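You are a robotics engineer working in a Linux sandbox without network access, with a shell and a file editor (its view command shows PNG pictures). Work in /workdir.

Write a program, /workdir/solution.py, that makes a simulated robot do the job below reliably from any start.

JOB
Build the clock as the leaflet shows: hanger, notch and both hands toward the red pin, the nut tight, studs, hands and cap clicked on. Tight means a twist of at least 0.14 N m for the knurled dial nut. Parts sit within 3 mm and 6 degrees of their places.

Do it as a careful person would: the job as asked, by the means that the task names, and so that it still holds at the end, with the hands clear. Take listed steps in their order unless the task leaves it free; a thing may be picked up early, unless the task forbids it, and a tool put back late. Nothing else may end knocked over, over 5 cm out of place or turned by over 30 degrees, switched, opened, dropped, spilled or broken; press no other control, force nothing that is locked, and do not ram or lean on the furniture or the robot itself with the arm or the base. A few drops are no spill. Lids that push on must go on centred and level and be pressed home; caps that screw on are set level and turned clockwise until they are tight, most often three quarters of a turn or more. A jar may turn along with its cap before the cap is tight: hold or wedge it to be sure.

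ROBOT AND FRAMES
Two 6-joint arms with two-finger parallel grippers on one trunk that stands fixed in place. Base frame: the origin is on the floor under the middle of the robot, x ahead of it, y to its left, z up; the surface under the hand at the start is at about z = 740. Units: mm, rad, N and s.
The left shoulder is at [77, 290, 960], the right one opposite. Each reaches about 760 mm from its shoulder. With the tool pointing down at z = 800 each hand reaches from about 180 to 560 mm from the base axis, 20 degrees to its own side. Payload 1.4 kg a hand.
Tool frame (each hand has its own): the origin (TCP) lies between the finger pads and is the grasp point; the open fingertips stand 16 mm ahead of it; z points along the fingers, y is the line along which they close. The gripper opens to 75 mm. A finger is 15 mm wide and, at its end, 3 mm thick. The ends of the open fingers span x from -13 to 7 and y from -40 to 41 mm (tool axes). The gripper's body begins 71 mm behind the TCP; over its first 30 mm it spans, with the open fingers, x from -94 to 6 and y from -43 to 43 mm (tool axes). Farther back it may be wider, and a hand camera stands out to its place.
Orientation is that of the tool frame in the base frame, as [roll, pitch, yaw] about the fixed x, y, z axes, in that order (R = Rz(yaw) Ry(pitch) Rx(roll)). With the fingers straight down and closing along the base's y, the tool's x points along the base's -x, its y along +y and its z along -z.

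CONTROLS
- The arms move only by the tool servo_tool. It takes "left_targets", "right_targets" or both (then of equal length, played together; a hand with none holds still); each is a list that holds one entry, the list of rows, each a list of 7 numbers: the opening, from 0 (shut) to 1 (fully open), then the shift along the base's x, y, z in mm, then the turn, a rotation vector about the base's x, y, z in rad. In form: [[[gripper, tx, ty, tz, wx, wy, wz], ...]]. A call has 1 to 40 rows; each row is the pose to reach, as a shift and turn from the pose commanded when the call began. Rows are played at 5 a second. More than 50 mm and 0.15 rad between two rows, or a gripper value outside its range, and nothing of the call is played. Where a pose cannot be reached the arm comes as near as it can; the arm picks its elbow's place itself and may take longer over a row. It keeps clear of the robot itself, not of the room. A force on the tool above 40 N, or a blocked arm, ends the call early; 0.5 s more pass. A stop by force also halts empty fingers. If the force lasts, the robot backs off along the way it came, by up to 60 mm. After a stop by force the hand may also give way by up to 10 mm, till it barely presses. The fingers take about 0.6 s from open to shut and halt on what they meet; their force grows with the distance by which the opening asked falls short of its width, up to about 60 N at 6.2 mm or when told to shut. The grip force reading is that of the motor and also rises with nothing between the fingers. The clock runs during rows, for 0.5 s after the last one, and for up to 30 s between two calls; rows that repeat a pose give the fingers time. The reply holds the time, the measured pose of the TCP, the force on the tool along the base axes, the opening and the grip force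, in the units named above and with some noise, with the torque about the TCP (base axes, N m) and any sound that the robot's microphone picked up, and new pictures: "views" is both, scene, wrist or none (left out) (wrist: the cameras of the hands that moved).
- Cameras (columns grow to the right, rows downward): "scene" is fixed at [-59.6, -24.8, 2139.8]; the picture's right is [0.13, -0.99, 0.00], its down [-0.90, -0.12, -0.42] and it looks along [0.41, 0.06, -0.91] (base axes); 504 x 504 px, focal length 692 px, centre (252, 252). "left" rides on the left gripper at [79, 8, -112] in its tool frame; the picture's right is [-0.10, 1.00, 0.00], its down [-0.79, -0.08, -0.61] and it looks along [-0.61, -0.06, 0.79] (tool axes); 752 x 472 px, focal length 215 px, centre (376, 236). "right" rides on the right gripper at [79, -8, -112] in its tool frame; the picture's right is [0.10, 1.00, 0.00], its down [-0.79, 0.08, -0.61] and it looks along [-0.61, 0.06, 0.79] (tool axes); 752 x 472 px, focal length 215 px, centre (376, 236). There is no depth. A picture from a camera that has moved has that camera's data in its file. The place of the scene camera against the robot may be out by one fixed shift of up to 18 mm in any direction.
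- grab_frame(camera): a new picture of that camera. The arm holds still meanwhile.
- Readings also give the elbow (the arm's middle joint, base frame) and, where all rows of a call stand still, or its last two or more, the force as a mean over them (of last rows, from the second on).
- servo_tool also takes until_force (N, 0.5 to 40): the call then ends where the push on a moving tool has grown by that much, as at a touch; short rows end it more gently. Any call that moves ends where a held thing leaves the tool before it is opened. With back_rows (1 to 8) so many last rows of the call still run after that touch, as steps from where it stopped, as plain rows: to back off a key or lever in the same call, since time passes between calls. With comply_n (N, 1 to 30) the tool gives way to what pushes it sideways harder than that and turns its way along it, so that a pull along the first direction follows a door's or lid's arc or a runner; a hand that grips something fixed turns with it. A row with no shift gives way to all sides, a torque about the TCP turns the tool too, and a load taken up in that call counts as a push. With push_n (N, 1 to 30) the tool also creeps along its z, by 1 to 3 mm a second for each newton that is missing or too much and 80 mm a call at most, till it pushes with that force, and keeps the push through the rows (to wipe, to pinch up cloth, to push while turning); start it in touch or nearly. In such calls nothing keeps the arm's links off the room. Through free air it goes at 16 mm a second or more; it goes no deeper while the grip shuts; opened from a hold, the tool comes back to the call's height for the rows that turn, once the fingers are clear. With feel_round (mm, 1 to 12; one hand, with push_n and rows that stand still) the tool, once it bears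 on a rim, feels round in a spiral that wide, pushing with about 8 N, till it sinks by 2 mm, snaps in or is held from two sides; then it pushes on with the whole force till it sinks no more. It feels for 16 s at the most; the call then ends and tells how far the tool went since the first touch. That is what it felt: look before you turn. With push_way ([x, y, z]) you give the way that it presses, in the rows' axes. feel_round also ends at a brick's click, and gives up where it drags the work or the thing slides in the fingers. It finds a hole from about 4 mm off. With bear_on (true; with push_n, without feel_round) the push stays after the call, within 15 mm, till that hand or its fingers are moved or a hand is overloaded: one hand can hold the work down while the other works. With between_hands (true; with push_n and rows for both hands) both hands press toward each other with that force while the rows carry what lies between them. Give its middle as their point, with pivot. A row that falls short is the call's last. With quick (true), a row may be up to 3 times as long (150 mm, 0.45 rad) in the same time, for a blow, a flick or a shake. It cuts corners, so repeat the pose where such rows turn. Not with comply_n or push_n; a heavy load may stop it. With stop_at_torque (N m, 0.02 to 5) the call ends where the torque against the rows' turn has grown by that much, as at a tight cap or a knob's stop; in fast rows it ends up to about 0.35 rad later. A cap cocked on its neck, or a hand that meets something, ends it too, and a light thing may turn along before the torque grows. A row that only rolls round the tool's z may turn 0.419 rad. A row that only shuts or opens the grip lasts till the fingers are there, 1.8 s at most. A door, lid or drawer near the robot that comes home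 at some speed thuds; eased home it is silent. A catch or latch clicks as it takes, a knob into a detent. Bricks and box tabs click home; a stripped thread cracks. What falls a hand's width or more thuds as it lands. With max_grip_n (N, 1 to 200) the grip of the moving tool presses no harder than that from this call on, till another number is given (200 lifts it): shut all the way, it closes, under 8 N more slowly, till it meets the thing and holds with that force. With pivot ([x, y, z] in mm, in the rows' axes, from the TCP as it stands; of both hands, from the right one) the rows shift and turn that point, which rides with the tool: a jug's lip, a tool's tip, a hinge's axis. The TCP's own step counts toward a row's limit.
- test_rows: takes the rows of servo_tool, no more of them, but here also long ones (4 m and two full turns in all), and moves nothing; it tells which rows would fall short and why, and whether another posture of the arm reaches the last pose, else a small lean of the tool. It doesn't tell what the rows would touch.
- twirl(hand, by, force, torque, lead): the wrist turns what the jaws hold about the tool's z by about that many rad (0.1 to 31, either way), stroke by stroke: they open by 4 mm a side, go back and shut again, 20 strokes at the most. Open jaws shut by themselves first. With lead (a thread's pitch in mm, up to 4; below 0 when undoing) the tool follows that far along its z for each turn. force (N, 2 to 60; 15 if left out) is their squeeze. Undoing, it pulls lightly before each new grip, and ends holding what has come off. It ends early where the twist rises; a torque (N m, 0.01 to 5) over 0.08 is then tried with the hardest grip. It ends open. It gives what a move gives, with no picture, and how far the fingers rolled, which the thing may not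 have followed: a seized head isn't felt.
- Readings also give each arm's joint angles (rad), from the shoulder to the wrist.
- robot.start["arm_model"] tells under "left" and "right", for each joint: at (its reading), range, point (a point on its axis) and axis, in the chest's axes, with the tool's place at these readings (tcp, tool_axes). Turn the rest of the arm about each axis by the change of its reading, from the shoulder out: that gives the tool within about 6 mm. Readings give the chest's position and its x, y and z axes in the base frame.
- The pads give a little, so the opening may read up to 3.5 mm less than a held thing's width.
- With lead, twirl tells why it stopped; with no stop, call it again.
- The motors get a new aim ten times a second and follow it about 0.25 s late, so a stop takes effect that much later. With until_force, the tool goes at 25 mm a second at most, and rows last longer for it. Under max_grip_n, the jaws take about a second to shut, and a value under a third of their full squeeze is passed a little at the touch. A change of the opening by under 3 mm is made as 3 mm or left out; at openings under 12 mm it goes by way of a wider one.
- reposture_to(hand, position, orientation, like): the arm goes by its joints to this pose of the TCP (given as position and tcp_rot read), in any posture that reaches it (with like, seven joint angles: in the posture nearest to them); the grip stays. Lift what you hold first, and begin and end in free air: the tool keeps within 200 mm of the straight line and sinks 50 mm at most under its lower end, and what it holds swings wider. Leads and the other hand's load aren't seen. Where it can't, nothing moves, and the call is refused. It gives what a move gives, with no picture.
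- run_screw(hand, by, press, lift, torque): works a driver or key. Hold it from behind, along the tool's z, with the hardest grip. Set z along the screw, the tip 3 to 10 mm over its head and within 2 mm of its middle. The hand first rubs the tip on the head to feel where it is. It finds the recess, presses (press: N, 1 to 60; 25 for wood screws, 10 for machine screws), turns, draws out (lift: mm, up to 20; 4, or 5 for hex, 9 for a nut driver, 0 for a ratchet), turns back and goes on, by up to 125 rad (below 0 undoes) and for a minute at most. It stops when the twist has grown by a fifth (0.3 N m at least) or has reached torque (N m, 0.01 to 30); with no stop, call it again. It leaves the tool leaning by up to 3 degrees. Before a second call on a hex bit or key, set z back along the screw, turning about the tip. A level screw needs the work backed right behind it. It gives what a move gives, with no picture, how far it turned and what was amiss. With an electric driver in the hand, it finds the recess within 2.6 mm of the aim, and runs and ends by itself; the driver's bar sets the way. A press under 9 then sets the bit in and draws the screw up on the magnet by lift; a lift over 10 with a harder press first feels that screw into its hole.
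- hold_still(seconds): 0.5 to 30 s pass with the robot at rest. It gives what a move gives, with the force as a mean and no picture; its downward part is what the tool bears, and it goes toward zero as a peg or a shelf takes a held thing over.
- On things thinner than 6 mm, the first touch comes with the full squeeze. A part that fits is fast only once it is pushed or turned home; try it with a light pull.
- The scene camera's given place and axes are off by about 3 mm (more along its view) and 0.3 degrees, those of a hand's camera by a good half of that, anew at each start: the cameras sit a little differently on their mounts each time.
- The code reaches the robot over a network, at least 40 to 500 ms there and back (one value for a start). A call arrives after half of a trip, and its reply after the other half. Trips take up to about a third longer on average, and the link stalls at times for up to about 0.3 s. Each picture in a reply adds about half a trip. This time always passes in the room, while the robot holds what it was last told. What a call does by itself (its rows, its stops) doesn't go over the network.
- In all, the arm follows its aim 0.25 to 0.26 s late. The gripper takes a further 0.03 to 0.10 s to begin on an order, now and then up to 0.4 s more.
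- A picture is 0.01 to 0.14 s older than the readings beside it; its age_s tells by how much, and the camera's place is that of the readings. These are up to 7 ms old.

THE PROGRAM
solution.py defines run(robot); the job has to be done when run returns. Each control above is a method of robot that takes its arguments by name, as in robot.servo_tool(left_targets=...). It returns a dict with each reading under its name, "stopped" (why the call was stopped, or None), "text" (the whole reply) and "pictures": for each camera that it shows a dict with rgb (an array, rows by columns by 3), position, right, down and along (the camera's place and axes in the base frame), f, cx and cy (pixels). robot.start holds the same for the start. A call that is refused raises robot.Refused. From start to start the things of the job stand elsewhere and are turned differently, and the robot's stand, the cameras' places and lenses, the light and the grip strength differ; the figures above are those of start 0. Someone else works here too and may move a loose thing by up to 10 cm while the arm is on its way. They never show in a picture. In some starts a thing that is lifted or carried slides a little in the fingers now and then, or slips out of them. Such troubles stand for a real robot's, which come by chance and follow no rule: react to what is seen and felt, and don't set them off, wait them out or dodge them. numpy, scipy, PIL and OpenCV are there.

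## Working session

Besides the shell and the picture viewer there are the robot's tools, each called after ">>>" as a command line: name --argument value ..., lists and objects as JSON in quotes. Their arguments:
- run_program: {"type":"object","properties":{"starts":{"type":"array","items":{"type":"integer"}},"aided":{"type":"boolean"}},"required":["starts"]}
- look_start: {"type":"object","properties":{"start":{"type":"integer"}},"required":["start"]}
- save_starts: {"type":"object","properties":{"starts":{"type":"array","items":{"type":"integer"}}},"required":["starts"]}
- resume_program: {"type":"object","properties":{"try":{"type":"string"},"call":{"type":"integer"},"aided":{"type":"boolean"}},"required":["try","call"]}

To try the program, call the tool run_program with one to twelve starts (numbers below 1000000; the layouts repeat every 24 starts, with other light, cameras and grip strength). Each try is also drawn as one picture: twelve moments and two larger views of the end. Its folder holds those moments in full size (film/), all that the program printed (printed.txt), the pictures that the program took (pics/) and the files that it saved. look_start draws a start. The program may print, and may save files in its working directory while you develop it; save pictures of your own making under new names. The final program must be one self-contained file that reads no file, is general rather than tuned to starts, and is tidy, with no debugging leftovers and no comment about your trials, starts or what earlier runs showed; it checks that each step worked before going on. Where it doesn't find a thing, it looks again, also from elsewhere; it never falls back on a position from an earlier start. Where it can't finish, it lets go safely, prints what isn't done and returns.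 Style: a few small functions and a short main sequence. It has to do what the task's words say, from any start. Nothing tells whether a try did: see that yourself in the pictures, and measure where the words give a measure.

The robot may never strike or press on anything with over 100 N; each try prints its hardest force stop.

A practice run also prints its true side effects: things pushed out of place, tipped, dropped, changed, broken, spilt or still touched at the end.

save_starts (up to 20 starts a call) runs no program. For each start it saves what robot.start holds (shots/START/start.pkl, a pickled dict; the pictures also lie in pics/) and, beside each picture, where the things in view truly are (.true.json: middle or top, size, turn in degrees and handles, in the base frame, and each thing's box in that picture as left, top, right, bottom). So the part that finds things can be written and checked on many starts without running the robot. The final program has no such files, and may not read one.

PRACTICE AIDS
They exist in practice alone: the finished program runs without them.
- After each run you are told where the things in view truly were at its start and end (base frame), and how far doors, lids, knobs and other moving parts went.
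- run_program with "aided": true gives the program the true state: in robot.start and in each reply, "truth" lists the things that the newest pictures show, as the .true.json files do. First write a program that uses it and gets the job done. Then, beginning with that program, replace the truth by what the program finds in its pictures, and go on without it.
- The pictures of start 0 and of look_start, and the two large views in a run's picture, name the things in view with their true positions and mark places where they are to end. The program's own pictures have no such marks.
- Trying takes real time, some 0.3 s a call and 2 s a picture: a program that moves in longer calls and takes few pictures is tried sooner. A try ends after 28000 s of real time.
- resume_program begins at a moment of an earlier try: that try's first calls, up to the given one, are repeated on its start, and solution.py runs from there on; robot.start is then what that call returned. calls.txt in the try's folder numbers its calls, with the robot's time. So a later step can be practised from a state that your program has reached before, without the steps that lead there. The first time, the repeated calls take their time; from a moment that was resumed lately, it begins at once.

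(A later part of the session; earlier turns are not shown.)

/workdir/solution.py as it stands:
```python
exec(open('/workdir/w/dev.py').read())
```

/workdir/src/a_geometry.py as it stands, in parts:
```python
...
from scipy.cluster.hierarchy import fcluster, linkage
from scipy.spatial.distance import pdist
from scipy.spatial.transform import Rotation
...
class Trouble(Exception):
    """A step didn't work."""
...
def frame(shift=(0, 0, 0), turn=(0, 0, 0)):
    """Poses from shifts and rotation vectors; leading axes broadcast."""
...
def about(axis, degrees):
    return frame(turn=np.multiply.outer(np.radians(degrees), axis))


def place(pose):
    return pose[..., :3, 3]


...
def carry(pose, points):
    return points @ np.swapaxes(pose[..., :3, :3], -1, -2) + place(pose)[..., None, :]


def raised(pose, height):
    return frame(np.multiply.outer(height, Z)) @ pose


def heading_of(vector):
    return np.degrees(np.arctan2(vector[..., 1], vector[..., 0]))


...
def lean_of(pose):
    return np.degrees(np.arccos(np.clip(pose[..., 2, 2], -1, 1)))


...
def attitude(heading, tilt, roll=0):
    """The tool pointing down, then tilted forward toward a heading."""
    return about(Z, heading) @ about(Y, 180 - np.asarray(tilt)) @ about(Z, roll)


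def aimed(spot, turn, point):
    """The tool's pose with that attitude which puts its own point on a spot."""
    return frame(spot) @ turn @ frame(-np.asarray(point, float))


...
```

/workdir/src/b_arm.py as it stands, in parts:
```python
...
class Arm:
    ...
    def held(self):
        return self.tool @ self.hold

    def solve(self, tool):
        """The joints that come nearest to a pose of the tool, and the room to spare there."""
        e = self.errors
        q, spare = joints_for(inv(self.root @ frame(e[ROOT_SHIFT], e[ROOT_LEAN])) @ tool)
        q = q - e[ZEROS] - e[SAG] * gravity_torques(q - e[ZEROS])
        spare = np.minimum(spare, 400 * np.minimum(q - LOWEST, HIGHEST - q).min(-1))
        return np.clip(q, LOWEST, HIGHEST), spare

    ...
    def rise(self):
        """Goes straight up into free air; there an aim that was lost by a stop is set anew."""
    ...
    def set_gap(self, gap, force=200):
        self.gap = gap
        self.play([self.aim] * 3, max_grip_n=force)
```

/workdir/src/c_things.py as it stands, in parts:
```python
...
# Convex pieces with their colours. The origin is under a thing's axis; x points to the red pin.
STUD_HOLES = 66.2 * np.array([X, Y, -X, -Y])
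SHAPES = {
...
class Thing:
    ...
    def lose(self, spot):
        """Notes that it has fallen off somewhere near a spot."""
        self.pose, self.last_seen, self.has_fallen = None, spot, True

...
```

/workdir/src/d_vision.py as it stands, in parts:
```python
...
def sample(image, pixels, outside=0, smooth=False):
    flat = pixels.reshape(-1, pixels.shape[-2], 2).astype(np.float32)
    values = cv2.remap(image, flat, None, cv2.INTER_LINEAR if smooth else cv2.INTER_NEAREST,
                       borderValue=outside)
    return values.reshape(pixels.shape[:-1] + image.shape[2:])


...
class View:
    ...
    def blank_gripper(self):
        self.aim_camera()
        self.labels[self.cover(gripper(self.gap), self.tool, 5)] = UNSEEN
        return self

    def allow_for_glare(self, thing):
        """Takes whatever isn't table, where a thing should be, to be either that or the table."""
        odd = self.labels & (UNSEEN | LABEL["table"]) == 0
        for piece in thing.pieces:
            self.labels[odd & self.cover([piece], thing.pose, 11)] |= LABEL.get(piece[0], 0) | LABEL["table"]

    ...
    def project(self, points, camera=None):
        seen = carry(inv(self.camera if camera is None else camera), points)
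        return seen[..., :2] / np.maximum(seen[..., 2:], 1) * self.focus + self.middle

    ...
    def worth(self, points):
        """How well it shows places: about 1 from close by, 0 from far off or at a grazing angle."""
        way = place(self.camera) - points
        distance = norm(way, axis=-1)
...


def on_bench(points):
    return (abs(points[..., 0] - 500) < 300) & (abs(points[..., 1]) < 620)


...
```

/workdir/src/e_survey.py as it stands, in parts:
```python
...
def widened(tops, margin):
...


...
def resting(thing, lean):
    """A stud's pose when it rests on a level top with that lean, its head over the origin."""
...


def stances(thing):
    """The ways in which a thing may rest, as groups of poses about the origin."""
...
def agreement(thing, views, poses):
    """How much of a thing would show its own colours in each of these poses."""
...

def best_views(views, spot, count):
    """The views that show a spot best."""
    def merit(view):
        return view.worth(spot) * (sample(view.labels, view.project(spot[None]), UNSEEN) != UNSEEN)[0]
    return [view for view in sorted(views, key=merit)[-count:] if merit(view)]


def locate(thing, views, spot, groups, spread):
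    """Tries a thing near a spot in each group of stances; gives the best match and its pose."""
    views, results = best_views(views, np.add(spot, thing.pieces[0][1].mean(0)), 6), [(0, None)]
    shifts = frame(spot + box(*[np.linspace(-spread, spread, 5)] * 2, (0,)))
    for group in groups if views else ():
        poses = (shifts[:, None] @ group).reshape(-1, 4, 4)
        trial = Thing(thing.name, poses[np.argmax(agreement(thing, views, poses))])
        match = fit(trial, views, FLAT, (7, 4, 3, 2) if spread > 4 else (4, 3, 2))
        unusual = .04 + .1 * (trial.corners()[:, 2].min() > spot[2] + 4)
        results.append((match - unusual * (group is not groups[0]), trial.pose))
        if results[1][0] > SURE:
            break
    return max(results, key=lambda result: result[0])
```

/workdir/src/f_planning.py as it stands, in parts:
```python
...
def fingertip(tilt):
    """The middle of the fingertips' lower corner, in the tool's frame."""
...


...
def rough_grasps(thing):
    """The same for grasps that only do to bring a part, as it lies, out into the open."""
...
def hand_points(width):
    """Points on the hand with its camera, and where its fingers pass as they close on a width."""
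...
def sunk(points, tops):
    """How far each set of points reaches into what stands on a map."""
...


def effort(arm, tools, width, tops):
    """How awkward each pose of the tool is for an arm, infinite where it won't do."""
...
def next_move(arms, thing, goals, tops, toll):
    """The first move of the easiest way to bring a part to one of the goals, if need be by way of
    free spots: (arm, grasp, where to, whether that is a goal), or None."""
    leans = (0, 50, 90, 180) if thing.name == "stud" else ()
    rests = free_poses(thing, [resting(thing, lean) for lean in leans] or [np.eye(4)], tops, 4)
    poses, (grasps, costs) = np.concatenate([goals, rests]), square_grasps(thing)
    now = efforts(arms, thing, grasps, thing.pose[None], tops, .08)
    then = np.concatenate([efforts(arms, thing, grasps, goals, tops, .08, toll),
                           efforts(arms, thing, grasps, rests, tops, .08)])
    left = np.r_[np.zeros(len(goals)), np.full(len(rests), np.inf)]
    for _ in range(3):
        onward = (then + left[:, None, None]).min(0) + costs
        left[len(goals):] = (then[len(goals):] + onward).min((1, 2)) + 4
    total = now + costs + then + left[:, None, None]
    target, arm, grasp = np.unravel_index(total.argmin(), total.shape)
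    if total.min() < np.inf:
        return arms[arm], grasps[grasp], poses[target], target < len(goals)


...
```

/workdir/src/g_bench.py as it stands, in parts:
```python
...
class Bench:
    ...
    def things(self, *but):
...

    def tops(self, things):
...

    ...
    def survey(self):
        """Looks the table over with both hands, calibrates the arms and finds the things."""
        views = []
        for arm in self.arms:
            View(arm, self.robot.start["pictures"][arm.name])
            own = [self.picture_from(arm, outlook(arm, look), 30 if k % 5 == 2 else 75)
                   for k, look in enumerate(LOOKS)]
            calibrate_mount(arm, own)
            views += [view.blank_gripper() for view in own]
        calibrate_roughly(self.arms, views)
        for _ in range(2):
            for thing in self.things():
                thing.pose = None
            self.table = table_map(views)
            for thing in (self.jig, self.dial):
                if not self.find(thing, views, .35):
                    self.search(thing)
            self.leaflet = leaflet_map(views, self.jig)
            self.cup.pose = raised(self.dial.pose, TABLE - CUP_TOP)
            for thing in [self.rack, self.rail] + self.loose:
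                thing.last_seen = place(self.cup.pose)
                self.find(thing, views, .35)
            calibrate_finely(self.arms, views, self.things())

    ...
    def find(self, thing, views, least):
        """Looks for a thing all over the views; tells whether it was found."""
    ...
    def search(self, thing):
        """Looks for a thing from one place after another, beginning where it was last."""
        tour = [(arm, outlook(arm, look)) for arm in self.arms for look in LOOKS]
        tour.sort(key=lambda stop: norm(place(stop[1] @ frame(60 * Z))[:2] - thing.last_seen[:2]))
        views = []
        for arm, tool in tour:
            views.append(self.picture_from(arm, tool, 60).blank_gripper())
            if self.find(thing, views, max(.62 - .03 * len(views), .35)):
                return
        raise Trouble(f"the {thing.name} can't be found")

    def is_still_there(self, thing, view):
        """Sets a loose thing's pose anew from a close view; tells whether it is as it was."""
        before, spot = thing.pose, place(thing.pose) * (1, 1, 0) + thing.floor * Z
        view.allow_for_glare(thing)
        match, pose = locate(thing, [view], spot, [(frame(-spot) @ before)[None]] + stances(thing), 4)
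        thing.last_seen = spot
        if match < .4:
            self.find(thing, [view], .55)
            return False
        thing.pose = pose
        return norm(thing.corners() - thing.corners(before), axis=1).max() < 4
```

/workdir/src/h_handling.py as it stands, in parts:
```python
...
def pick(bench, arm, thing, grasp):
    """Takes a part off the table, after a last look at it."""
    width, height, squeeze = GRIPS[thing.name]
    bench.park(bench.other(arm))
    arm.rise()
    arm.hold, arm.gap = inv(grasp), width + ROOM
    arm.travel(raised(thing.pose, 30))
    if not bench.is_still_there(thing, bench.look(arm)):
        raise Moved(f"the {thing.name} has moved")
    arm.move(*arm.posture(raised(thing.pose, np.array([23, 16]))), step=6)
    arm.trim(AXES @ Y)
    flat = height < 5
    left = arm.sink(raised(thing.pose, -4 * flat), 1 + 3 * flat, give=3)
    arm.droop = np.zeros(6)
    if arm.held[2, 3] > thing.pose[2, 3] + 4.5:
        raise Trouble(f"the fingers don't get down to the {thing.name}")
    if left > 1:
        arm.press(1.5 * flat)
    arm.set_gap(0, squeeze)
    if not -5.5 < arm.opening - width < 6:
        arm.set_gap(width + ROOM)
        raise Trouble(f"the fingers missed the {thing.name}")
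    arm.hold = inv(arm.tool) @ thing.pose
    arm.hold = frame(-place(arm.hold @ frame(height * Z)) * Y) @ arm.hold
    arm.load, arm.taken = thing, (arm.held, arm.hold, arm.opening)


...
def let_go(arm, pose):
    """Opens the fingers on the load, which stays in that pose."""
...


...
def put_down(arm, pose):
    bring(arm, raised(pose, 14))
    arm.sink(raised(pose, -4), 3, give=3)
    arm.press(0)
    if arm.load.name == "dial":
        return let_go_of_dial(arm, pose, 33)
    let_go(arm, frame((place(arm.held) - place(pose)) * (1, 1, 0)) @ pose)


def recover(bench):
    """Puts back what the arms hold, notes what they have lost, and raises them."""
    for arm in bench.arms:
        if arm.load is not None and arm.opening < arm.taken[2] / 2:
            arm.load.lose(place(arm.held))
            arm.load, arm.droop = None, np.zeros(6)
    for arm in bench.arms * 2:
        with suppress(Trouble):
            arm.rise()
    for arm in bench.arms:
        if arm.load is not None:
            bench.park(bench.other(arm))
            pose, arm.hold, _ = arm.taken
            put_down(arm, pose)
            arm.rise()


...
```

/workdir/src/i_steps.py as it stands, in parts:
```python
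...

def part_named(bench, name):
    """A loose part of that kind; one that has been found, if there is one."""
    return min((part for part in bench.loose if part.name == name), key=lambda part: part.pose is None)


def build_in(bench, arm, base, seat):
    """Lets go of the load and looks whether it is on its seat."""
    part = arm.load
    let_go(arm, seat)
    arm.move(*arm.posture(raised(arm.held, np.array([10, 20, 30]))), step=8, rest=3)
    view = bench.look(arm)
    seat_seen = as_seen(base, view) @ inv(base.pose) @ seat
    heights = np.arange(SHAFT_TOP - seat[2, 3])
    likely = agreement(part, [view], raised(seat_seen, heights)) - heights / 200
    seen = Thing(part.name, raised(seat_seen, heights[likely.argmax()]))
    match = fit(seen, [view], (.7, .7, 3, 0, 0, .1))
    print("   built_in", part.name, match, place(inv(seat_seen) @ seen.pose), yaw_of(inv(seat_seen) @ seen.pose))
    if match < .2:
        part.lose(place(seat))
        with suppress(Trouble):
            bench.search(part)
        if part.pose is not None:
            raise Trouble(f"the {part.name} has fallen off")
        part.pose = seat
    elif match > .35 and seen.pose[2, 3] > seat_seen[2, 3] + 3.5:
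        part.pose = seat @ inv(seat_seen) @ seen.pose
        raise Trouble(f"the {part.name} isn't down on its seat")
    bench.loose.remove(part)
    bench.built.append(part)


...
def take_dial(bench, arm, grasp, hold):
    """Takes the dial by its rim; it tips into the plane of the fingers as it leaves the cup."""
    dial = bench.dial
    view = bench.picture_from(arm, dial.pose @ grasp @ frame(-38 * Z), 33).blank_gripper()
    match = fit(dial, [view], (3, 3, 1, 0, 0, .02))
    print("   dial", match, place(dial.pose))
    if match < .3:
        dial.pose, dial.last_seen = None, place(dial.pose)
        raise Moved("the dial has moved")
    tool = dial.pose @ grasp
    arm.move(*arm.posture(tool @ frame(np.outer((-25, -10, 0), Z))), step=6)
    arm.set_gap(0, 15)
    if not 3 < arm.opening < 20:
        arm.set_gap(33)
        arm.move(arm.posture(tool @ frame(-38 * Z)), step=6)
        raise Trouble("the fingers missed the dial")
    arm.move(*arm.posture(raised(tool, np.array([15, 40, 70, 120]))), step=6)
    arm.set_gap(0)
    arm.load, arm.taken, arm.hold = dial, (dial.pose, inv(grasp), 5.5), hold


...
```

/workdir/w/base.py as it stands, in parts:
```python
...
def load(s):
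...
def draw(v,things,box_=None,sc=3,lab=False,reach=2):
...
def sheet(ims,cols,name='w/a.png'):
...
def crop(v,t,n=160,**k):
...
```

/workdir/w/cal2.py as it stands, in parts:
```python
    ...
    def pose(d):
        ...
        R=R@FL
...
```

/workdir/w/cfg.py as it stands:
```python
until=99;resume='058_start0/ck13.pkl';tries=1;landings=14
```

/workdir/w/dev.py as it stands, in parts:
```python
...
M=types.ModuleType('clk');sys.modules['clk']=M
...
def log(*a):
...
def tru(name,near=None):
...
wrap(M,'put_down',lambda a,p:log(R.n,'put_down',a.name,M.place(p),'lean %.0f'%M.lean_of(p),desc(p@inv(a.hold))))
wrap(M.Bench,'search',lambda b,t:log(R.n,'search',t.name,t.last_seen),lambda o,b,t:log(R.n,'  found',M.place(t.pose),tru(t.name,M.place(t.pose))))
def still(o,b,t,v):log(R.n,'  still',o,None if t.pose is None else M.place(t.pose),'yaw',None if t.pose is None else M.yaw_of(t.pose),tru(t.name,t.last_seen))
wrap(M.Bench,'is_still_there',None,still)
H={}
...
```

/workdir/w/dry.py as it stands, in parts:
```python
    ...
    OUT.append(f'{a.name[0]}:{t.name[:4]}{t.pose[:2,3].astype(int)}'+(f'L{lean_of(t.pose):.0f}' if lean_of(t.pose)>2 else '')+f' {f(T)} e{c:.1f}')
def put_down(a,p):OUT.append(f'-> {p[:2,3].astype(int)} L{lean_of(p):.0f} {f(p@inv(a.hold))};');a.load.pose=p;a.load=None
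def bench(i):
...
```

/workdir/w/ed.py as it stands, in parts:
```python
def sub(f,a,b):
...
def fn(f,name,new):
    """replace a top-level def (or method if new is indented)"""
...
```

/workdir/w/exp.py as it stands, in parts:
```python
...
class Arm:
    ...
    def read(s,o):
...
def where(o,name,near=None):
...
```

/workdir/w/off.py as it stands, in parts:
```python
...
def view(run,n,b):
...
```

```bash
cd /workdir; cat > /tmp/t.py <<'E'
exec(open('/workdir/w/base.py').read())
ims=[]
for s in (22,3,21,12,8,20):
    b=pickle.load(open(f'w/sv{s}.pkl','rb'));A,W,T=load(s)
    for a,c in zip(A,b.arms):a.errors,a.mount=c.errors,c.mount
    for v in W:v.blank_gripper()
    for u in b.loose:
        if u.name=='stud':
            sp=place(u.pose@frame(9*Z))*(1,1,0)+740*Z;G=stances(u)
            r=[locate(u,W,sp,[g],3)[0] for g in G]
            if lean_of(u.pose)>5 or r[0]<.8:print(s,sp,lean_of(u.pose).round(),np.round(r,2));ims+=[crop(v,u) for v in best_views(W,sp,4)]
    if s==20:
        c=part_named(b,'cap');print(place(c.pose),place(b.jig.pose));tops=b.tops(b.things(c));i,j=((place(c.pose)[:2]-MAP_LOW)/2).astype(int)
        im=np.uint8(np.clip((tops-730)*3,0,255))[i-100:i+40,j-80:j+80];im[100,80]=255;ims.append(np.dstack([im[::-1,::-1]]*3))
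        for v in best_views(W,place(c.pose),3):p=v.project(place(c.pose)[None])[0].astype(int);ims.append(draw(v,[c],(p[0]-80,p[1]-80,p[0]+80,p[1]+80),1))
        g,cost=rough_grasps(c);tl=c.pose@g
        for a in b.arms:
            sp=np.minimum(a.solve(tl)[1],a.solve(raised(tl,20))[1]);k=np.argsort(-sp)[:3];print(a.name,(sp>2).sum(),sp[k],[ (heading_of(tl[n,:3,2]).round(),np.degrees(np.arcsin(-tl[n,2,0])).round()) for n in k])
            ok=sp>2
            if ok.any():
                pts=carry(tl[ok],hand_points(13));d=sunk(pts,widened(tops,2));print(np.sort(d)[:5]);n=d.argmin();cells=((pts[n,:,:2]-MAP_LOW)/2).round().astype(int);w=(widened(tops,2)[cells[:,0],cells[:,1]]-pts[n,:,2]).argmax();print(hand_points(13)[w],pts[n,w])
sheet(ims,8)
E
python3 /tmp/t.py
```

```text
22 [429.66 -33.74 740.  ] 0.0 [0.75 0.37 0.72 0.44 0.36 0.49 0.4  0.37 0.47 0.52 0.55 0.64 0.58 0.46 0.51]
22 [ 640.76 -284.88  740.  ] 0.0 [0.74 0.38 0.57 0.66 0.54 0.64 0.62 0.49 0.64 0.43 0.55 0.6  0.54 0.45 0.45]
22 [ 273.87 -364.01  740.  ] 90.0 [0.56 0.26 0.53 0.47 0.62 0.52 0.5  0.58 0.44 0.41 0.43 0.4  0.42 0.53 0.37]
3 [ 637.92 -106.12  740.  ] 0.0 [0.71 0.33 0.43 0.51 0.41 0.45 0.49 0.35 0.31 0.41 0.46 0.59 0.56 0.45 0.46]
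3 [ 627.72 -246.52  740.  ] 90.0 [0.6  0.27 0.62 0.54 0.53 0.6  0.59 0.74 0.69 0.49 0.65 0.7  0.67 0.63 0.53]
21 [ 326.87 -246.87  740.  ] 0.0 [0.75 0.34 0.41 0.42 0.47 0.47 0.46 0.49 0.45 0.44 0.53 0.46 0.39 0.46 0.46]
21 [ 546.95 -180.92  740.  ] 90.0 [0.43 0.31 0.45 0.47 0.74 0.45 0.52 0.46 0.42 0.49 0.6  0.51 0.52 0.53 0.49]
12 [ 350.03 -230.4   740.  ] 0.0 [0.79 0.3  0.4  0.44 0.39 0.38 0.37 0.5  0.42 0.47 0.45 0.51 0.44 0.54 0.54]
12 [522.52 -59.68 740.  ] 50.0 [0.52 0.37 0.55 0.53 0.48 0.55 0.6  0.45 0.49 0.47 0.68 0.75 0.75 0.58 0.5 ]
12 [ 600.1  -174.75  740.  ] 0.0 [0.66 0.18 0.44 0.5  0.43 0.49 0.47 0.4  0.5  0.42 0.53 0.53 0.57 0.34 0.38]
8 [574.44 -16.34 740.  ] 180.0 [0.69 0.15 0.82 0.61 0.58 0.79 0.74 0.52 0.53 0.48 0.54 0.64 0.5  0.47 0.51]
20 [ 420.37 -117.26  740.  ] 0.0 [0.43 0.92 0.29 0.21 0.19 0.34 0.17 0.27 0.29 0.33 0.34 0.34 0.37 0.33 0.32]
20 [629.7  244.36 740.  ] 0.0 [0.77 0.42 0.55 0.6  0.6  0.55 0.6  0.49 0.6  0.51 0.47 0.68 0.69 0.66 0.51]
[726.69  57.73 740.  ] [563.92 101.22 740.  ]
left 68 [25.91 25.84 23.84] [(np.float64(-30.0), np.float64(42.0)), (np.float64(-10.0), np.float64(42.0)), (np.float64(-40.0), np.float64(42.0))]
[0.76 3.34 3.34 3.36 3.36]
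[  6.5  39.  -52. ] [660.27  89.75 769.24]
right 0 [-19.58 -19.88 -21.24] [(np.float64(40.0), np.float64(42.0)), (np.float64(20.0), np.float64(42.0)), (np.float64(10.0), np.float64(42.0))]
```

View /workdir/w/a.png

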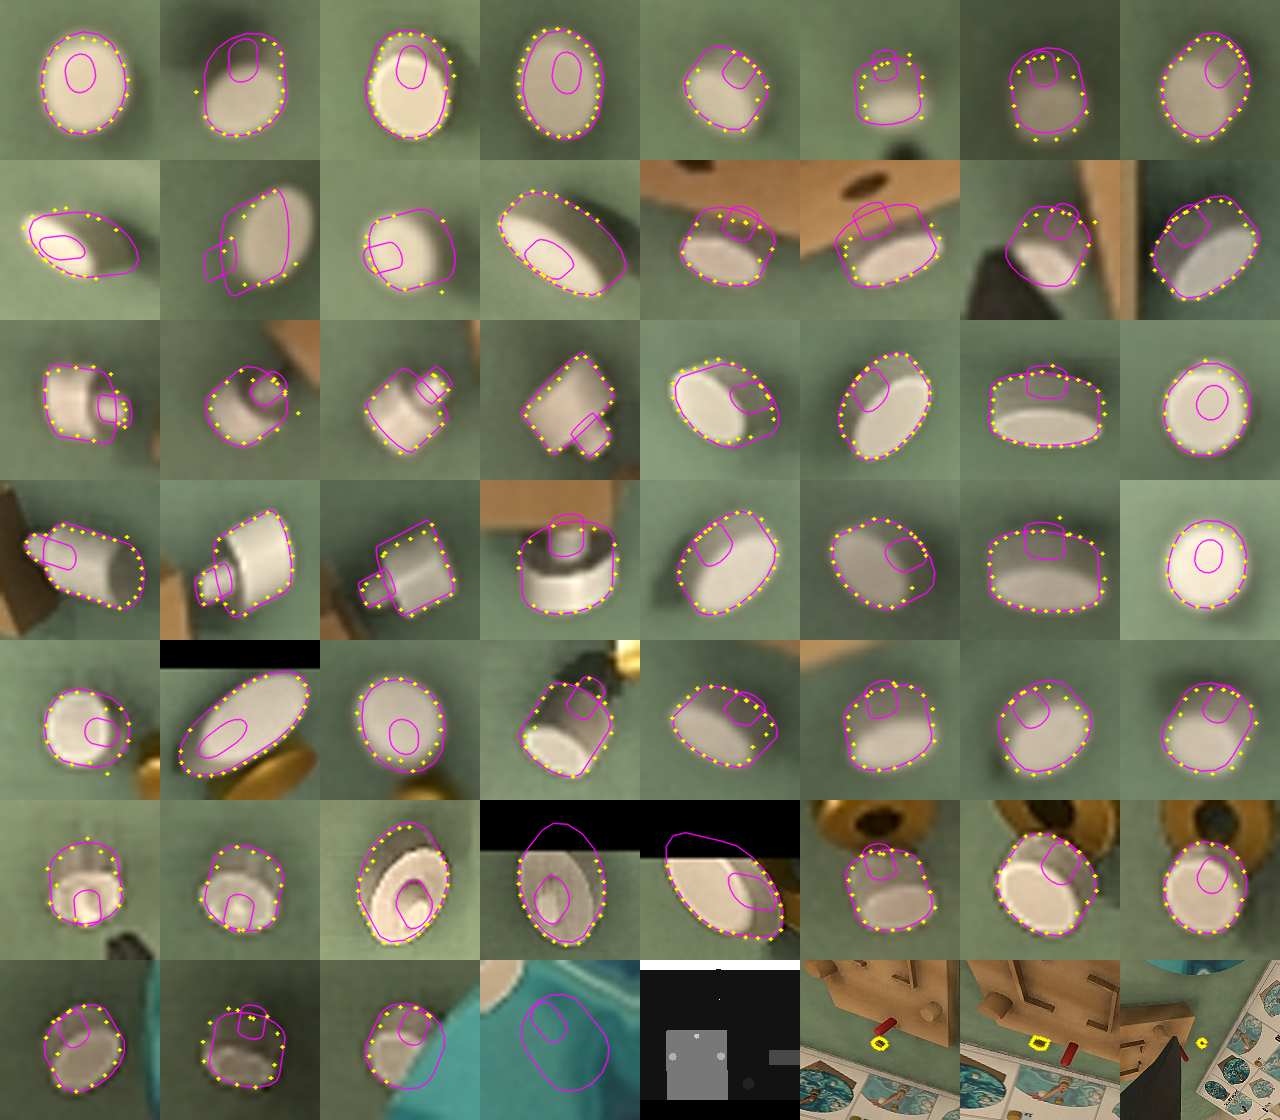

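```bash
cd /workdir; cat > /tmp/sh.py <<'E'
from scipy.spatial import ConvexHull
def normals_seen(view, thing, pixels):
    camera = inv(thing.pose) @ view.camera
    rays = np.c_[(pixels - view.middle) / view.focus, np.ones(len(pixels))] @ camera[:3, :3].T
    depth, normals = np.full(len(rays), np.inf), np.zeros((len(rays), 3))
    for _, corners in thing.pieces:
        planes = ConvexHull(corners).equations
        facing = rays @ planes[:, :3].T + 1e-9
        crossing = -(planes[:, :3] @ place(camera) + planes[:, 3]) / facing
        entries, exits = np.where(facing < 0, crossing, 0), np.where(facing > 0, crossing, np.inf)
        hit = entries.max(1) < np.minimum(exits.min(1), depth)
        depth[hit], normals[hit] = entries.max(1)[hit], planes[entries.argmax(1)[hit], :3]
    return normals @ thing.pose[:3, :3].T
def shading_misfit(view, thing, spot, CH=3):
    low, high = np.percentile(view.project(box(*[(-10, 10)] * 3) + spot), (0, 100), axis=0).round()
    pixels = np.dstack(np.meshgrid(*np.linspace(low, high, 40).T))
    normals = normals_seen(view, thing, pixels.reshape(-1, 2)).reshape(40, 40, 3)
    terms = cv2.GaussianBlur(np.dstack([normals, norm(normals, axis=2), normals[...,2:].clip(0)]), (0, 0), 32/np.mean(high-low))
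    seen = sample(view.labels, pixels, UNSEEN) != UNSEEN
    terms = np.dstack([terms, (1-terms[...,3:4])*np.dstack([pixels-low, np.ones((40, 40))])])[seen]
    c = np.sqrt(sample(view.rgb, pixels, smooth=True)[seen].astype(float))
    c = np.c_[c.mean(1), CH*(c[:,0]-c[:,1]), CH*(c[:,2]-c[:,1])]
    if len(c)<100:return 1
    return np.square(c - terms @ np.linalg.lstsq(terms, c, rcond=None)[0]).sum()/np.square(c-c.mean(0)).sum()
E
cat > /tmp/t.py <<'E'
exec(open('/workdir/w/base.py').read());exec(open('/tmp/sh.py').read())
SURE=9;R=[]
for s in map(int,sys.argv[1:]):
    b=pickle.load(open(f'w/sv{s}.pkl','rb'));A,W,T=load(s)
    for a,c in zip(A,b.arms):a.errors,a.mount=c.errors,c.mount
    for v in W:v.blank_gripper()
    off=np.array([t for t in T if t['name']=='poured dial'][0]['centre'])-place(b.dial.pose);off[2]=0
    for u in b.loose:
        if u.name=='stud':
            sp=place(u.pose@frame(9*Z))*(1,1,0)+740*Z;G=stances(u);t=min([t for t in T if 'stud' in t['name']],key=lambda t:norm(sp+off-t['centre']))
            if t['centre'][2]>750:continue
            V=best_views(W,sp+9*Z,6)
            for vs in [V]+[[v] for v in V[-3:]]:
                r=[locate(u,vs,sp,[g],3) for g in G]
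                if any(p is None for m,p in r):continue
                ok=np.array([abs(lean_of(p)-t['tilt'])<10 and p[2,3]<748+10*(t['tilt']>0) and (t['tilt'] in(0,180) or p[:3,2]@u.pose[:3,2]>.9) for m,p in r])
                R.append((s,t['tilt'],len(vs),ok,np.array([m for m,p in r]),[np.array([[shading_misfit(v,Thing('stud',p),sp+8*Z,CH) for v in vs] for m,p in r]) for CH in(0,2,5)]))
pickle.dump(R,open(f'/tmp/R{sys.argv[1]}.pkl','wb'))
E
(python3 /tmp/t.py 3 21 2 7 11 & python3 /tmp/t.py 12 8 22 18 20 23; wait); cat > /tmp/t3.py <<'E'
import pickle,numpy as np
np.set_printoptions(precision=2,suppress=True,linewidth=200)
R=pickle.load(open('/tmp/R3.pkl','rb'))+pickle.load(open('/tmp/R12.pkl','rb'))
for multi in (0,1):
  for ch in range(3):
    for wm,ws in ((1,0),(0,1),(1,.3),(1,.6),(1,1)):
        up,ot=[],[]
        for s,t,n,ok,m,S in R:
            if (n>1)!=multi or not ok.any():continue
            sc=wm*m-ws*np.log(S[ch]).mean(1);(ot if t else up).append(sc[ok].max()-sc[~ok].max())
        print(multi,ch,wm,ws,'upright',np.percentile(up,(0,3,10,25,50)),(np.array(up)<0).sum(),len(up),'other',np.array(ot))
E
python3 /tmp/t3.py
```

```text
0 0 1 0 upright [-0.26 -0.13 -0.07 -0.05 -0.01] 72 112 other [-0.2   0.06  0.27  0.11  0.22 -0.18  0.17  0.02  0.    0.01 -0.02]
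0 0 0 1 upright [-0.16 -0.05 -0.02  0.02  0.07] 21 112 other [ 0.19  0.38  0.43  0.44  0.18  0.76  0.25  0.03 -0.26  0.01 -0.1 ]
0 0 1 0.3 upright [-0.13 -0.06 -0.02  0.02  0.06] 17 112 other [-0.1   0.18  0.41  0.29  0.29  0.16  0.26  0.08 -0.05  0.01 -0.05]
0 0 1 0.6 upright [-0.14 -0.05 -0.01  0.03  0.1 ] 14 112 other [-0.    0.3   0.53  0.47  0.37  0.38  0.33  0.09 -0.13  0.02 -0.08]
0 0 1 1 upright [-0.15 -0.09 -0.01  0.04  0.15] 15 112 other [ 0.12  0.45  0.7   0.71  0.47  0.69  0.44  0.1  -0.23  0.02 -0.12]
0 1 1 0 upright [-0.26 -0.13 -0.07 -0.05 -0.01] 72 112 other [-0.2   0.06  0.27  0.11  0.22 -0.18  0.17  0.02  0.    0.01 -0.02]
0 1 0 1 upright [-0.24 -0.1  -0.03  0.02  0.05] 18 112 other [ 0.07  0.18  0.23  0.21  0.07  0.17  0.03  0.02 -0.23 -0.   -0.11]
0 1 1 0.3 upright [-0.11 -0.06 -0.01  0.01  0.05] 21 112 other [-0.16  0.12  0.35  0.19  0.25 -0.09  0.19  0.05 -0.04  0.01 -0.05]
0 1 1 0.6 upright [-0.09 -0.04 -0.01  0.03  0.09] 15 112 other [-0.12  0.17  0.42  0.26  0.29 -0.01  0.2   0.08 -0.11  0.01 -0.09]
0 1 1 1 upright [-0.1  -0.07 -0.02  0.05  0.13] 14 112 other [-0.07  0.24  0.51  0.37  0.34  0.1   0.21  0.1  -0.21  0.01 -0.13]
0 2 1 0 upright [-0.26 -0.13 -0.07 -0.05 -0.01] 72 112 other [-0.2   0.06  0.27  0.11  0.22 -0.18  0.17  0.02  0.    0.01 -0.02]
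0 2 0 1 upright [-0.31 -0.24 -0.16 -0.1  -0.02] 64 112 other [ 0.02  0.03  0.11  0.06  0.01  0.01  0.    0.02 -0.18 -0.04 -0.14]
0 2 1 0.3 upright [-0.14 -0.05 -0.02  0.01  0.04] 23 112 other [-0.19  0.07  0.31  0.13  0.23 -0.17  0.17  0.03 -0.03 -0.   -0.06]
0 2 1 0.6 upright [-0.17 -0.06 -0.03  0.01  0.06] 21 112 other [-0.18  0.08  0.34  0.15  0.25 -0.16  0.17  0.04 -0.08 -0.01 -0.1 ]
0 2 1 1 upright [-0.21 -0.14 -0.08 -0.01  0.07] 33 112 other [-0.16  0.1   0.39  0.17  0.26 -0.15  0.18  0.06 -0.15 -0.03 -0.15]
1 0 1 0 upright [-0.06  0.02  0.03  0.08  0.12] 1 39 other [0.04 0.15 0.08 0.02]
1 0 0 1 upright [0.12 0.23 0.36 0.44 0.55] 0 39 other [0.5  0.35 0.36 0.3 ]
1 0 1 0.3 upright [0.13 0.14 0.16 0.25 0.3 ] 0 39 other [0.23 0.29 0.21 0.12]
1 0 1 0.6 upright [0.2  0.22 0.3  0.41 0.47] 0 39 other [0.38 0.44 0.35 0.21]
1 0 1 1 upright [0.27 0.33 0.45 0.61 0.71] 0 39 other [0.57 0.6  0.53 0.34]
1 1 1 0 upright [-0.06  0.02  0.03  0.08  0.12] 1 39 other [0.04 0.15 0.08 0.02]
1 1 0 1 upright [0.1  0.12 0.23 0.44 0.57] 0 39 other [0.22 0.15 0.09 0.33]
1 1 1 0.3 upright [0.12 0.12 0.15 0.22 0.29] 0 39 other [0.15 0.21 0.11 0.12]
1 1 1 0.6 upright [0.18 0.2  0.26 0.36 0.44] 0 39 other [0.22 0.27 0.15 0.22]
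1 1 1 1 upright [0.24 0.29 0.4  0.55 0.67] 0 39 other [0.3  0.35 0.2  0.35]
1 2 1 0 upright [-0.06  0.02  0.03  0.08  0.12] 1 39 other [0.04 0.15 0.08 0.02]
1 2 0 1 upright [0.01 0.09 0.19 0.38 0.5 ] 0 39 other [0.09 0.05 0.03 0.35]
1 2 1 0.3 upright [0.09 0.11 0.13 0.2  0.29] 0 39 other [0.08 0.16 0.09 0.13]
1 2 1 0.6 upright [0.14 0.16 0.23 0.32 0.42] 0 39 other [0.12 0.18 0.1  0.24]
1 2 1 1 upright [0.15 0.21 0.3  0.46 0.66] 0 39 other [0.17 0.2  0.11 0.38]
```

```bash
cd /workdir; cat > /tmp/t.py <<'E'
exec(open('/workdir/w/base.py').read())
b=pickle.load(open(f'w/sv20.pkl','rb'));c=part_named(b,'cap');tops=b.tops(b.things(c));a=b.arms[0]
for dx in(0,8,16):
  a.errors[0]-=8*(dx>0)
  for H in (7.8,10):
    heading,tilt,roll=box(np.arange(-120,60,4),np.arange(30,75,2),np.arange(-40,41,5)).T
    turns=attitude(heading,tilt,roll);dip=abs(turns[:,2,1])*29/2;spot=place(c.pose)+H*Z
    tl=raised(aimed(spot,turns,fingertip(tilt)),np.maximum(740+dip+4.3-spot[2],0))
    e=effort(a,tl,13,tops);ok=e<np.inf;up=tl[:,2,:3];ok2=ok&(up[:,2]<-.49)
    print(dx,H,ok.sum(),ok2.sum())
    for k in np.flatnonzero(ok2)[np.argsort(e[ok2]+abs(roll[ok2])/3)][:4]:print('    ',heading[k],tilt[k],roll[k],e[k].round(1),a.solve(tl[k])[1].round(),up[k])
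E
python3 /tmp/t.py
```

```text
0 7.8 0 0
0 10 0 0
8 7.8 0 0
8 10 0 0
16 7.8 0 0
16 10 0 0
```

```bash
cd /workdir; cat > /tmp/t.py <<'E'
exec(open('/workdir/w/base.py').read())
b=pickle.load(open(f'w/sv20.pkl','rb'));c=part_named(b,'cap');tops=b.tops(b.things(c));a=b.arms[0];print(a.errors[:3],a.errors[3:12])
P=hand_points(13);P[P[:,0]>60,1]+=8
for tilt in range(44,66,3):
    heading=np.arange(-60,21,8);tl=aimed(place(c.pose)+7.8*Z,attitude(heading,tilt),fingertip(np.array(tilt)))
    pts=carry(tl,P);W=widened(tops,2);cells=((pts[...,:2]-MAP_LOW)/2).round().astype(int);d=W[cells[...,0],cells[...,1]]-pts[...,2]
    print(tilt,a.solve(tl)[1].round(),d.max(1).round(),P[d[5].argmax()],pts[5,d[5].argmax()])
print(a.solve(tl[5])[0])
E
python3 /tmp/t.py
```

```text
[-2.02  3.83 -2.02] [ 0.   -0.03  0.    0.01  0.02 -0.02  0.02 -0.04 -0.01]
44 [-67. -55. -46. -39. -35. -34. -35. -40. -47. -56. -68.] [-9. -4. 12. 20. 15.  1.  1.  1.  1.  1. -9.] [  90.57    3.37 -100.43] [594.41 109.46 768.78]
47 [-59. -46. -36. -28. -24. -23. -24. -29. -36. -47. -60.] [-9.  4. 19. 27. 23.  9.  9.  9.  9.  9. -9.] [  90.57    3.37 -100.43] [593.56 109.77 761.32]
50 [-50. -36. -26. -18. -14. -12. -14. -19. -27. -38. -52.] [-9.  5. 27. 35. 30. 16. 16. 16. 16. 16. -9.] [  90.57    3.37 -100.43] [593.08 109.95 753.83]
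53 [-42. -28. -17.  -9.  -4.  -2.  -4.  -9. -17. -29. -44.] [-9. 12. 34. 42. 40. 24. 24. 24. 24. 24. -9.] [  90.57    3.37 -100.43] [592.97 109.99 746.31]
56 [-35. -20.  -8.   0.   5.   7.   5.  -0.  -9. -21. -36.] [-3. 19. 42. 50. 46. 31. 31. 31. 31. 31. -3.] [  90.57    3.37 -100.43] [593.23 109.89 738.8 ]
59 [-27. -12.  -0.   9.  14.  15.  13.   8.  -1. -13. -29.] [ 5. 25. 50. 57. 54. 39. 39. 39. 39. 39.  5.] [  90.57    3.37 -100.43] [593.85 109.67 731.32]
62 [-21.  -5.   7.  16.  21.  23.  21.  15.   6.  -6. -23.] [16. 40. 57. 65. 62. 46. 46. 46. 46. 46. 12.] [  93.8     2.08 -106.08] [588.29 110.31 723.68]
65 [-15.   1.  14.  23.  28.  30.  28.  22.  13.  -0. -17.] [20. 47. 65. 73. 69. 54. 54. 54. 54. 54. 20.] [  93.8     2.08 -106.08] [589.67 109.81 715.96]
[-0.37  1.37 -0.66 -0.3   0.04 -0.01]
```

```bash
cd /workdir
python3 - <<'E'
exec(open('/workdir/w/ed.py').read())
sub('a','from scipy.spatial.distance','from scipy.spatial import ConvexHull\nfrom scipy.spatial.distance')
fn('d','cast','''    def rays(self, pixels):
        return np.c_[(pixels - self.middle) / self.focus, np.ones(len(pixels))] @ self.camera[:3, :3].T

    def cast(self, pixels, height):
        rays = self.rays(pixels)
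        return place(self.camera) + rays * (
            (height - self.camera[2, 3]) / np.minimum(rays[:, 2], -1e-3))[:, None]
''')
sub('e','''def best_views(''','''def normals_seen(view, thing, pixels):
    """The normal of a thing's surface at each pixel, zero where it isn't seen."""
    rays = view.rays(pixels)
    depth, normals = np.full(len(rays), np.inf), np.zeros(rays.shape)
    for _, corners in thing.pieces:
        planes = ConvexHull(carry(thing.pose, corners) - place(view.camera)).equations
        facing = rays @ planes[:, :3].T + 1e-9
        entries = np.where(facing < 0, -planes[:, 3] / facing, 0)
        exits = np.where(facing > 0, -planes[:, 3] / facing, np.inf)
        hit = entries.max(1) < np.minimum(exits.min(1), depth)
        depth[hit], normals[hit] = entries.max(1)[hit], planes[entries.argmax(1)[hit], :3]
    return normals


def unexplained(view, stud, spot):
    """The share of the light and shade round a spot that a stud's surfaces don't account for."""
    corners = view.project(box((-10, 10), (-10, 10), (-2, 18)) + spot)
    pixels = np.dstack(np.meshgrid(*np.linspace(corners.min(0), corners.max(0), 40).T))
    normals = normals_seen(view, stud, pixels.reshape(-1, 2)).reshape(40, 40, 3)
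    terms = np.dstack([normals, normals[..., 2].clip(0), norm(normals, axis=2)])
    terms = cv2.GaussianBlur(terms, (0, 0), max(32 / np.ptp(corners, axis=0).mean(), .3))
    beside = (1 - terms[..., 4:]) * np.dstack([pixels - corners.mean(0), np.ones((40, 40))])
    seen = sample(view.labels, pixels, UNSEEN) != UNSEEN
    terms = np.dstack([terms, beside])[seen]
    shade = np.sqrt(sample(view.rgb, pixels, smooth=True)[seen].mean(1))
    left = shade - terms @ np.linalg.lstsq(terms, shade, rcond=None)[0]
    return (left.var() + .01) / (shade.var() + .01)


def best_views(''')
fn('e','locate','''def locate(thing, views, spot, groups, spread):
    """Tries a thing near a spot in each group of stances; gives the best match and its pose.
    A stud's outline is much the same in any stance, so its shading counts as well."""
    views = best_views(views, np.add(spot, thing.pieces[0][1].mean(0)), 6)
    shifts, results = frame(spot + box(*[np.linspace(-spread, spread, 5)] * 2, (0,))), []
    for group in groups if views else ():
        poses = (shifts[:, None] @ group).reshape(-1, 4, 4)
        trial = Thing(thing.name, poses[np.argmax(agreement(thing, views, poses))])
        match = fit(trial, views, FLAT, (7, 4, 3, 2) if spread > 4 else (4, 3, 2))
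        if not results and (match > SURE or match < .15 and thing.name == "stud"):
            return match, trial.pose
        merit = match - .05 * bool(results)
        if thing.name == "stud":
            merit -= np.mean([np.log(unexplained(view, trial, spot)) for view in views])
        results.append((merit, match, trial.pose))
    return max(results, key=lambda result: result[0])[1:] if results else (0, None)
''')
sub('g','''            if self.find(thing, views, max(.62 - .03 * len(views), .35)):
                return
''','''            if self.find(thing, views, max(.62 - .03 * len(views), .35)):
                if thing.name != "stud" or sum(map(partial(worth_of, place(thing.pose)), views)) > 1.6:
                    return
''')
sub('g','''        raise Trouble(f"the {thing.name} can't be found")''','''        thing.pose = None
        raise Trouble(f"the {thing.name} can't be found")''')
sub('g','sum(map(partial(worth_of, place(thing.pose)), views)) > 1.6','sum(view.shows(place(thing.pose)) for view in views) > 1.7')
fn('e','best_views','''def best_views(views, spot, count):
    """The views that show a spot best."""
    return [view for view in sorted(views, key=lambda view: view.shows(spot))[-count:] if view.shows(spot)]
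''')
sub('d','''def on_bench(''','''    def shows(self, spot):
        """The same for one spot, which may be out of sight."""
        return self.worth(spot) * (sample(self.labels, self.project(spot[None]), UNSEEN)[0] != UNSEEN)


def on_bench(''')
sub('d','''** 3)


    def shows''','''** 3)

    def shows''')
fn('g','is_still_there','''    def is_still_there(self, thing, view):
        """Sets a loose thing's pose anew from a close view; tells whether it is as it was."""
        before, spot = thing.pose, place(thing.pose) * (1, 1, 0) + thing.floor * Z
        groups = [(frame(-spot) @ before)[None]] + stances(thing) * (thing.name != "stud")
        view.allow_for_glare(thing)
        match, thing.pose = locate(thing, [view], spot, groups, 5 - (thing.name != "stud"))
        if match < .45:
            thing.lose(spot)
        return match >= .45 and norm(thing.corners() - thing.corners(before), axis=1).max() < 6
''')
sub('g','5 - (thing.name != "stud")','4')
fn('c','lose','''    def lose(self, spot, has_fallen=False):
        """Notes that it has to be looked for, beginning at a spot."""
        self.pose, self.last_seen = None, spot
        self.has_fallen |= has_fallen
''')
sub('h','arm.load.lose(place(arm.held))','arm.load.lose(place(arm.held), has_fallen=True)')
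sub('i','part.lose(place(seat))','part.lose(place(seat), has_fallen=True)')
sub('i','dial.pose, dial.last_seen = None, place(dial.pose)','dial.lose(place(dial.pose))')
sub('f','leans = (0, 50, 90, 180)','leans = (0, 50, 100, 180)')
sub('h','''    let_go(arm, frame((place(arm.held) - place(pose)) * (1, 1, 0)) @ pose)
''','''    part = arm.load
    let_go(arm, frame((place(arm.held) - place(pose)) * (1, 1, 0)) @ pose)
    if part.name == "stud":
        arm.rise()
        part.lose(place(part.pose))
''')
sub('h','''        arm.rise()
        part.lose(''','''        part.lose(''')
sub('h','''    if arm.held[2, 3] > thing.pose[2, 3] + 4.5:
''','''    if arm.held[2, 3] > thing.pose[2, 3] + 4.5:
        thing.lose(place(thing.pose))
''')
sub('h','''        arm.set_gap(width + ROOM)
        raise Trouble(f"the fingers missed''','''        arm.set_gap(width + ROOM)
        thing.lose(place(thing.pose))
        raise Trouble(f"the fingers missed''')
fn('i','part_named','''def part_named(bench, name):
    """A loose part of that kind: the leftmost of those that have been found."""
    return max((part for part in bench.loose if part.name == name),
               key=lambda part: -np.inf if part.pose is None else part.pose[1, 3])
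''')
sub('c','np.array([X, Y, -X, -Y])','np.array([Y, X, -X, -Y])')
sub('/workdir/w/dev.py',"tru(t.name,t.last_seen))","tru(t.name,t.last_seen if t.pose is None else M.place(t.pose)))")
sub('/workdir/w/dev.py',"log(R.n,'  found',M.place(t.pose),","log(R.n,'  found',M.place(t.pose),'lean %.0f'%M.lean_of(t.pose),")
sub('/workdir/w/dry.py',"a.load.pose=p;a.load=None","a.load.pose=p if abs(lean_of(p)-100)>1 else frame(place(p)*(1,1,0)+740*Z)@about(Z,heading_of(p[:3,2]))@resting(a.load,90);a.load=None")
E
cat src/h_handling.py | sed -n 55,125p
```

```text
def let_go_of_dial(arm, pose, gap):
    """Opens the fingers that far and draws them off the dial's rim."""
    arm.set_gap(gap)
    arm.load.pose, arm.load, arm.droop = pose, None, np.zeros(6)
    tool = arm.tool if gap < 20 else pose @ inv(arm.hold)
    arm.move(*arm.solve(tool @ frame(np.outer((0, -15, -32), Z)))[0], step=6)


def put_down(arm, pose):
    bring(arm, raised(pose, 14))
    arm.sink(raised(pose, -4), 3, give=3)
    arm.press(0)
    if arm.load.name == "dial":
        return let_go_of_dial(arm, pose, 33)
    part = arm.load
    let_go(arm, frame((place(arm.held) - place(pose)) * (1, 1, 0)) @ pose)
    if part.name == "stud":
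        part.lose(place(part.pose))


def recover(bench):
    """Puts back what the arms hold, notes what they have lost, and raises them."""
    for arm in bench.arms:
        if arm.load is not None and arm.opening < arm.taken[2] / 2:
            arm.load.lose(place(arm.held), has_fallen=True)
            arm.load, arm.droop = None, np.zeros(6)
    for arm in bench.arms * 2:
        with suppress(Trouble):
            arm.rise()
    for arm in bench.arms:
        if arm.load is not None:
            bench.park(bench.other(arm))
            pose, arm.hold, _ = arm.taken
            put_down(arm, pose)
            arm.rise()


def set_aside(bench, thing, tops_later):
    """Moves a part, or else a neighbour that is in its way, to a free spot; tells if it could."""
    around = sorted((norm(place(other.pose) - place(thing.pose)), k)
                    for k, other in enumerate(bench.loose) if other.pose is not None)
    for part in [bench.loose[k] for distance, k in around if distance < 50]:
        tops = bench.tops(bench.things(part))
        move = move_aside(bench.arms, part, tops, np.maximum(tops, tops_later))
        if move:
            arm, grasp, spot, _ = move
            pick(bench, arm, part, grasp)
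            put_down(arm, spot)
            return True
    return False


def fetch(bench, thing, seats, toll=None):
    """Takes a part so that it can go to one of its seats; gives the arm and that seat."""
    for _ in range(12):
        if thing.pose is None:
            bench.search(thing)
        tops = bench.tops(bench.things(thing))
        tops[abs(tops - thing.floor) < 1] -= 4
        move = next_move(bench.arms, thing, seats, tops, toll)
        try:
            if move:
                arm, grasp, target, is_seat = move
                pick(bench, arm, thing, grasp)
                if is_seat:
                    return arm, target
                put_down(arm, target)
            elif not set_aside(bench, thing, tops):
                break
        except Moved:
```

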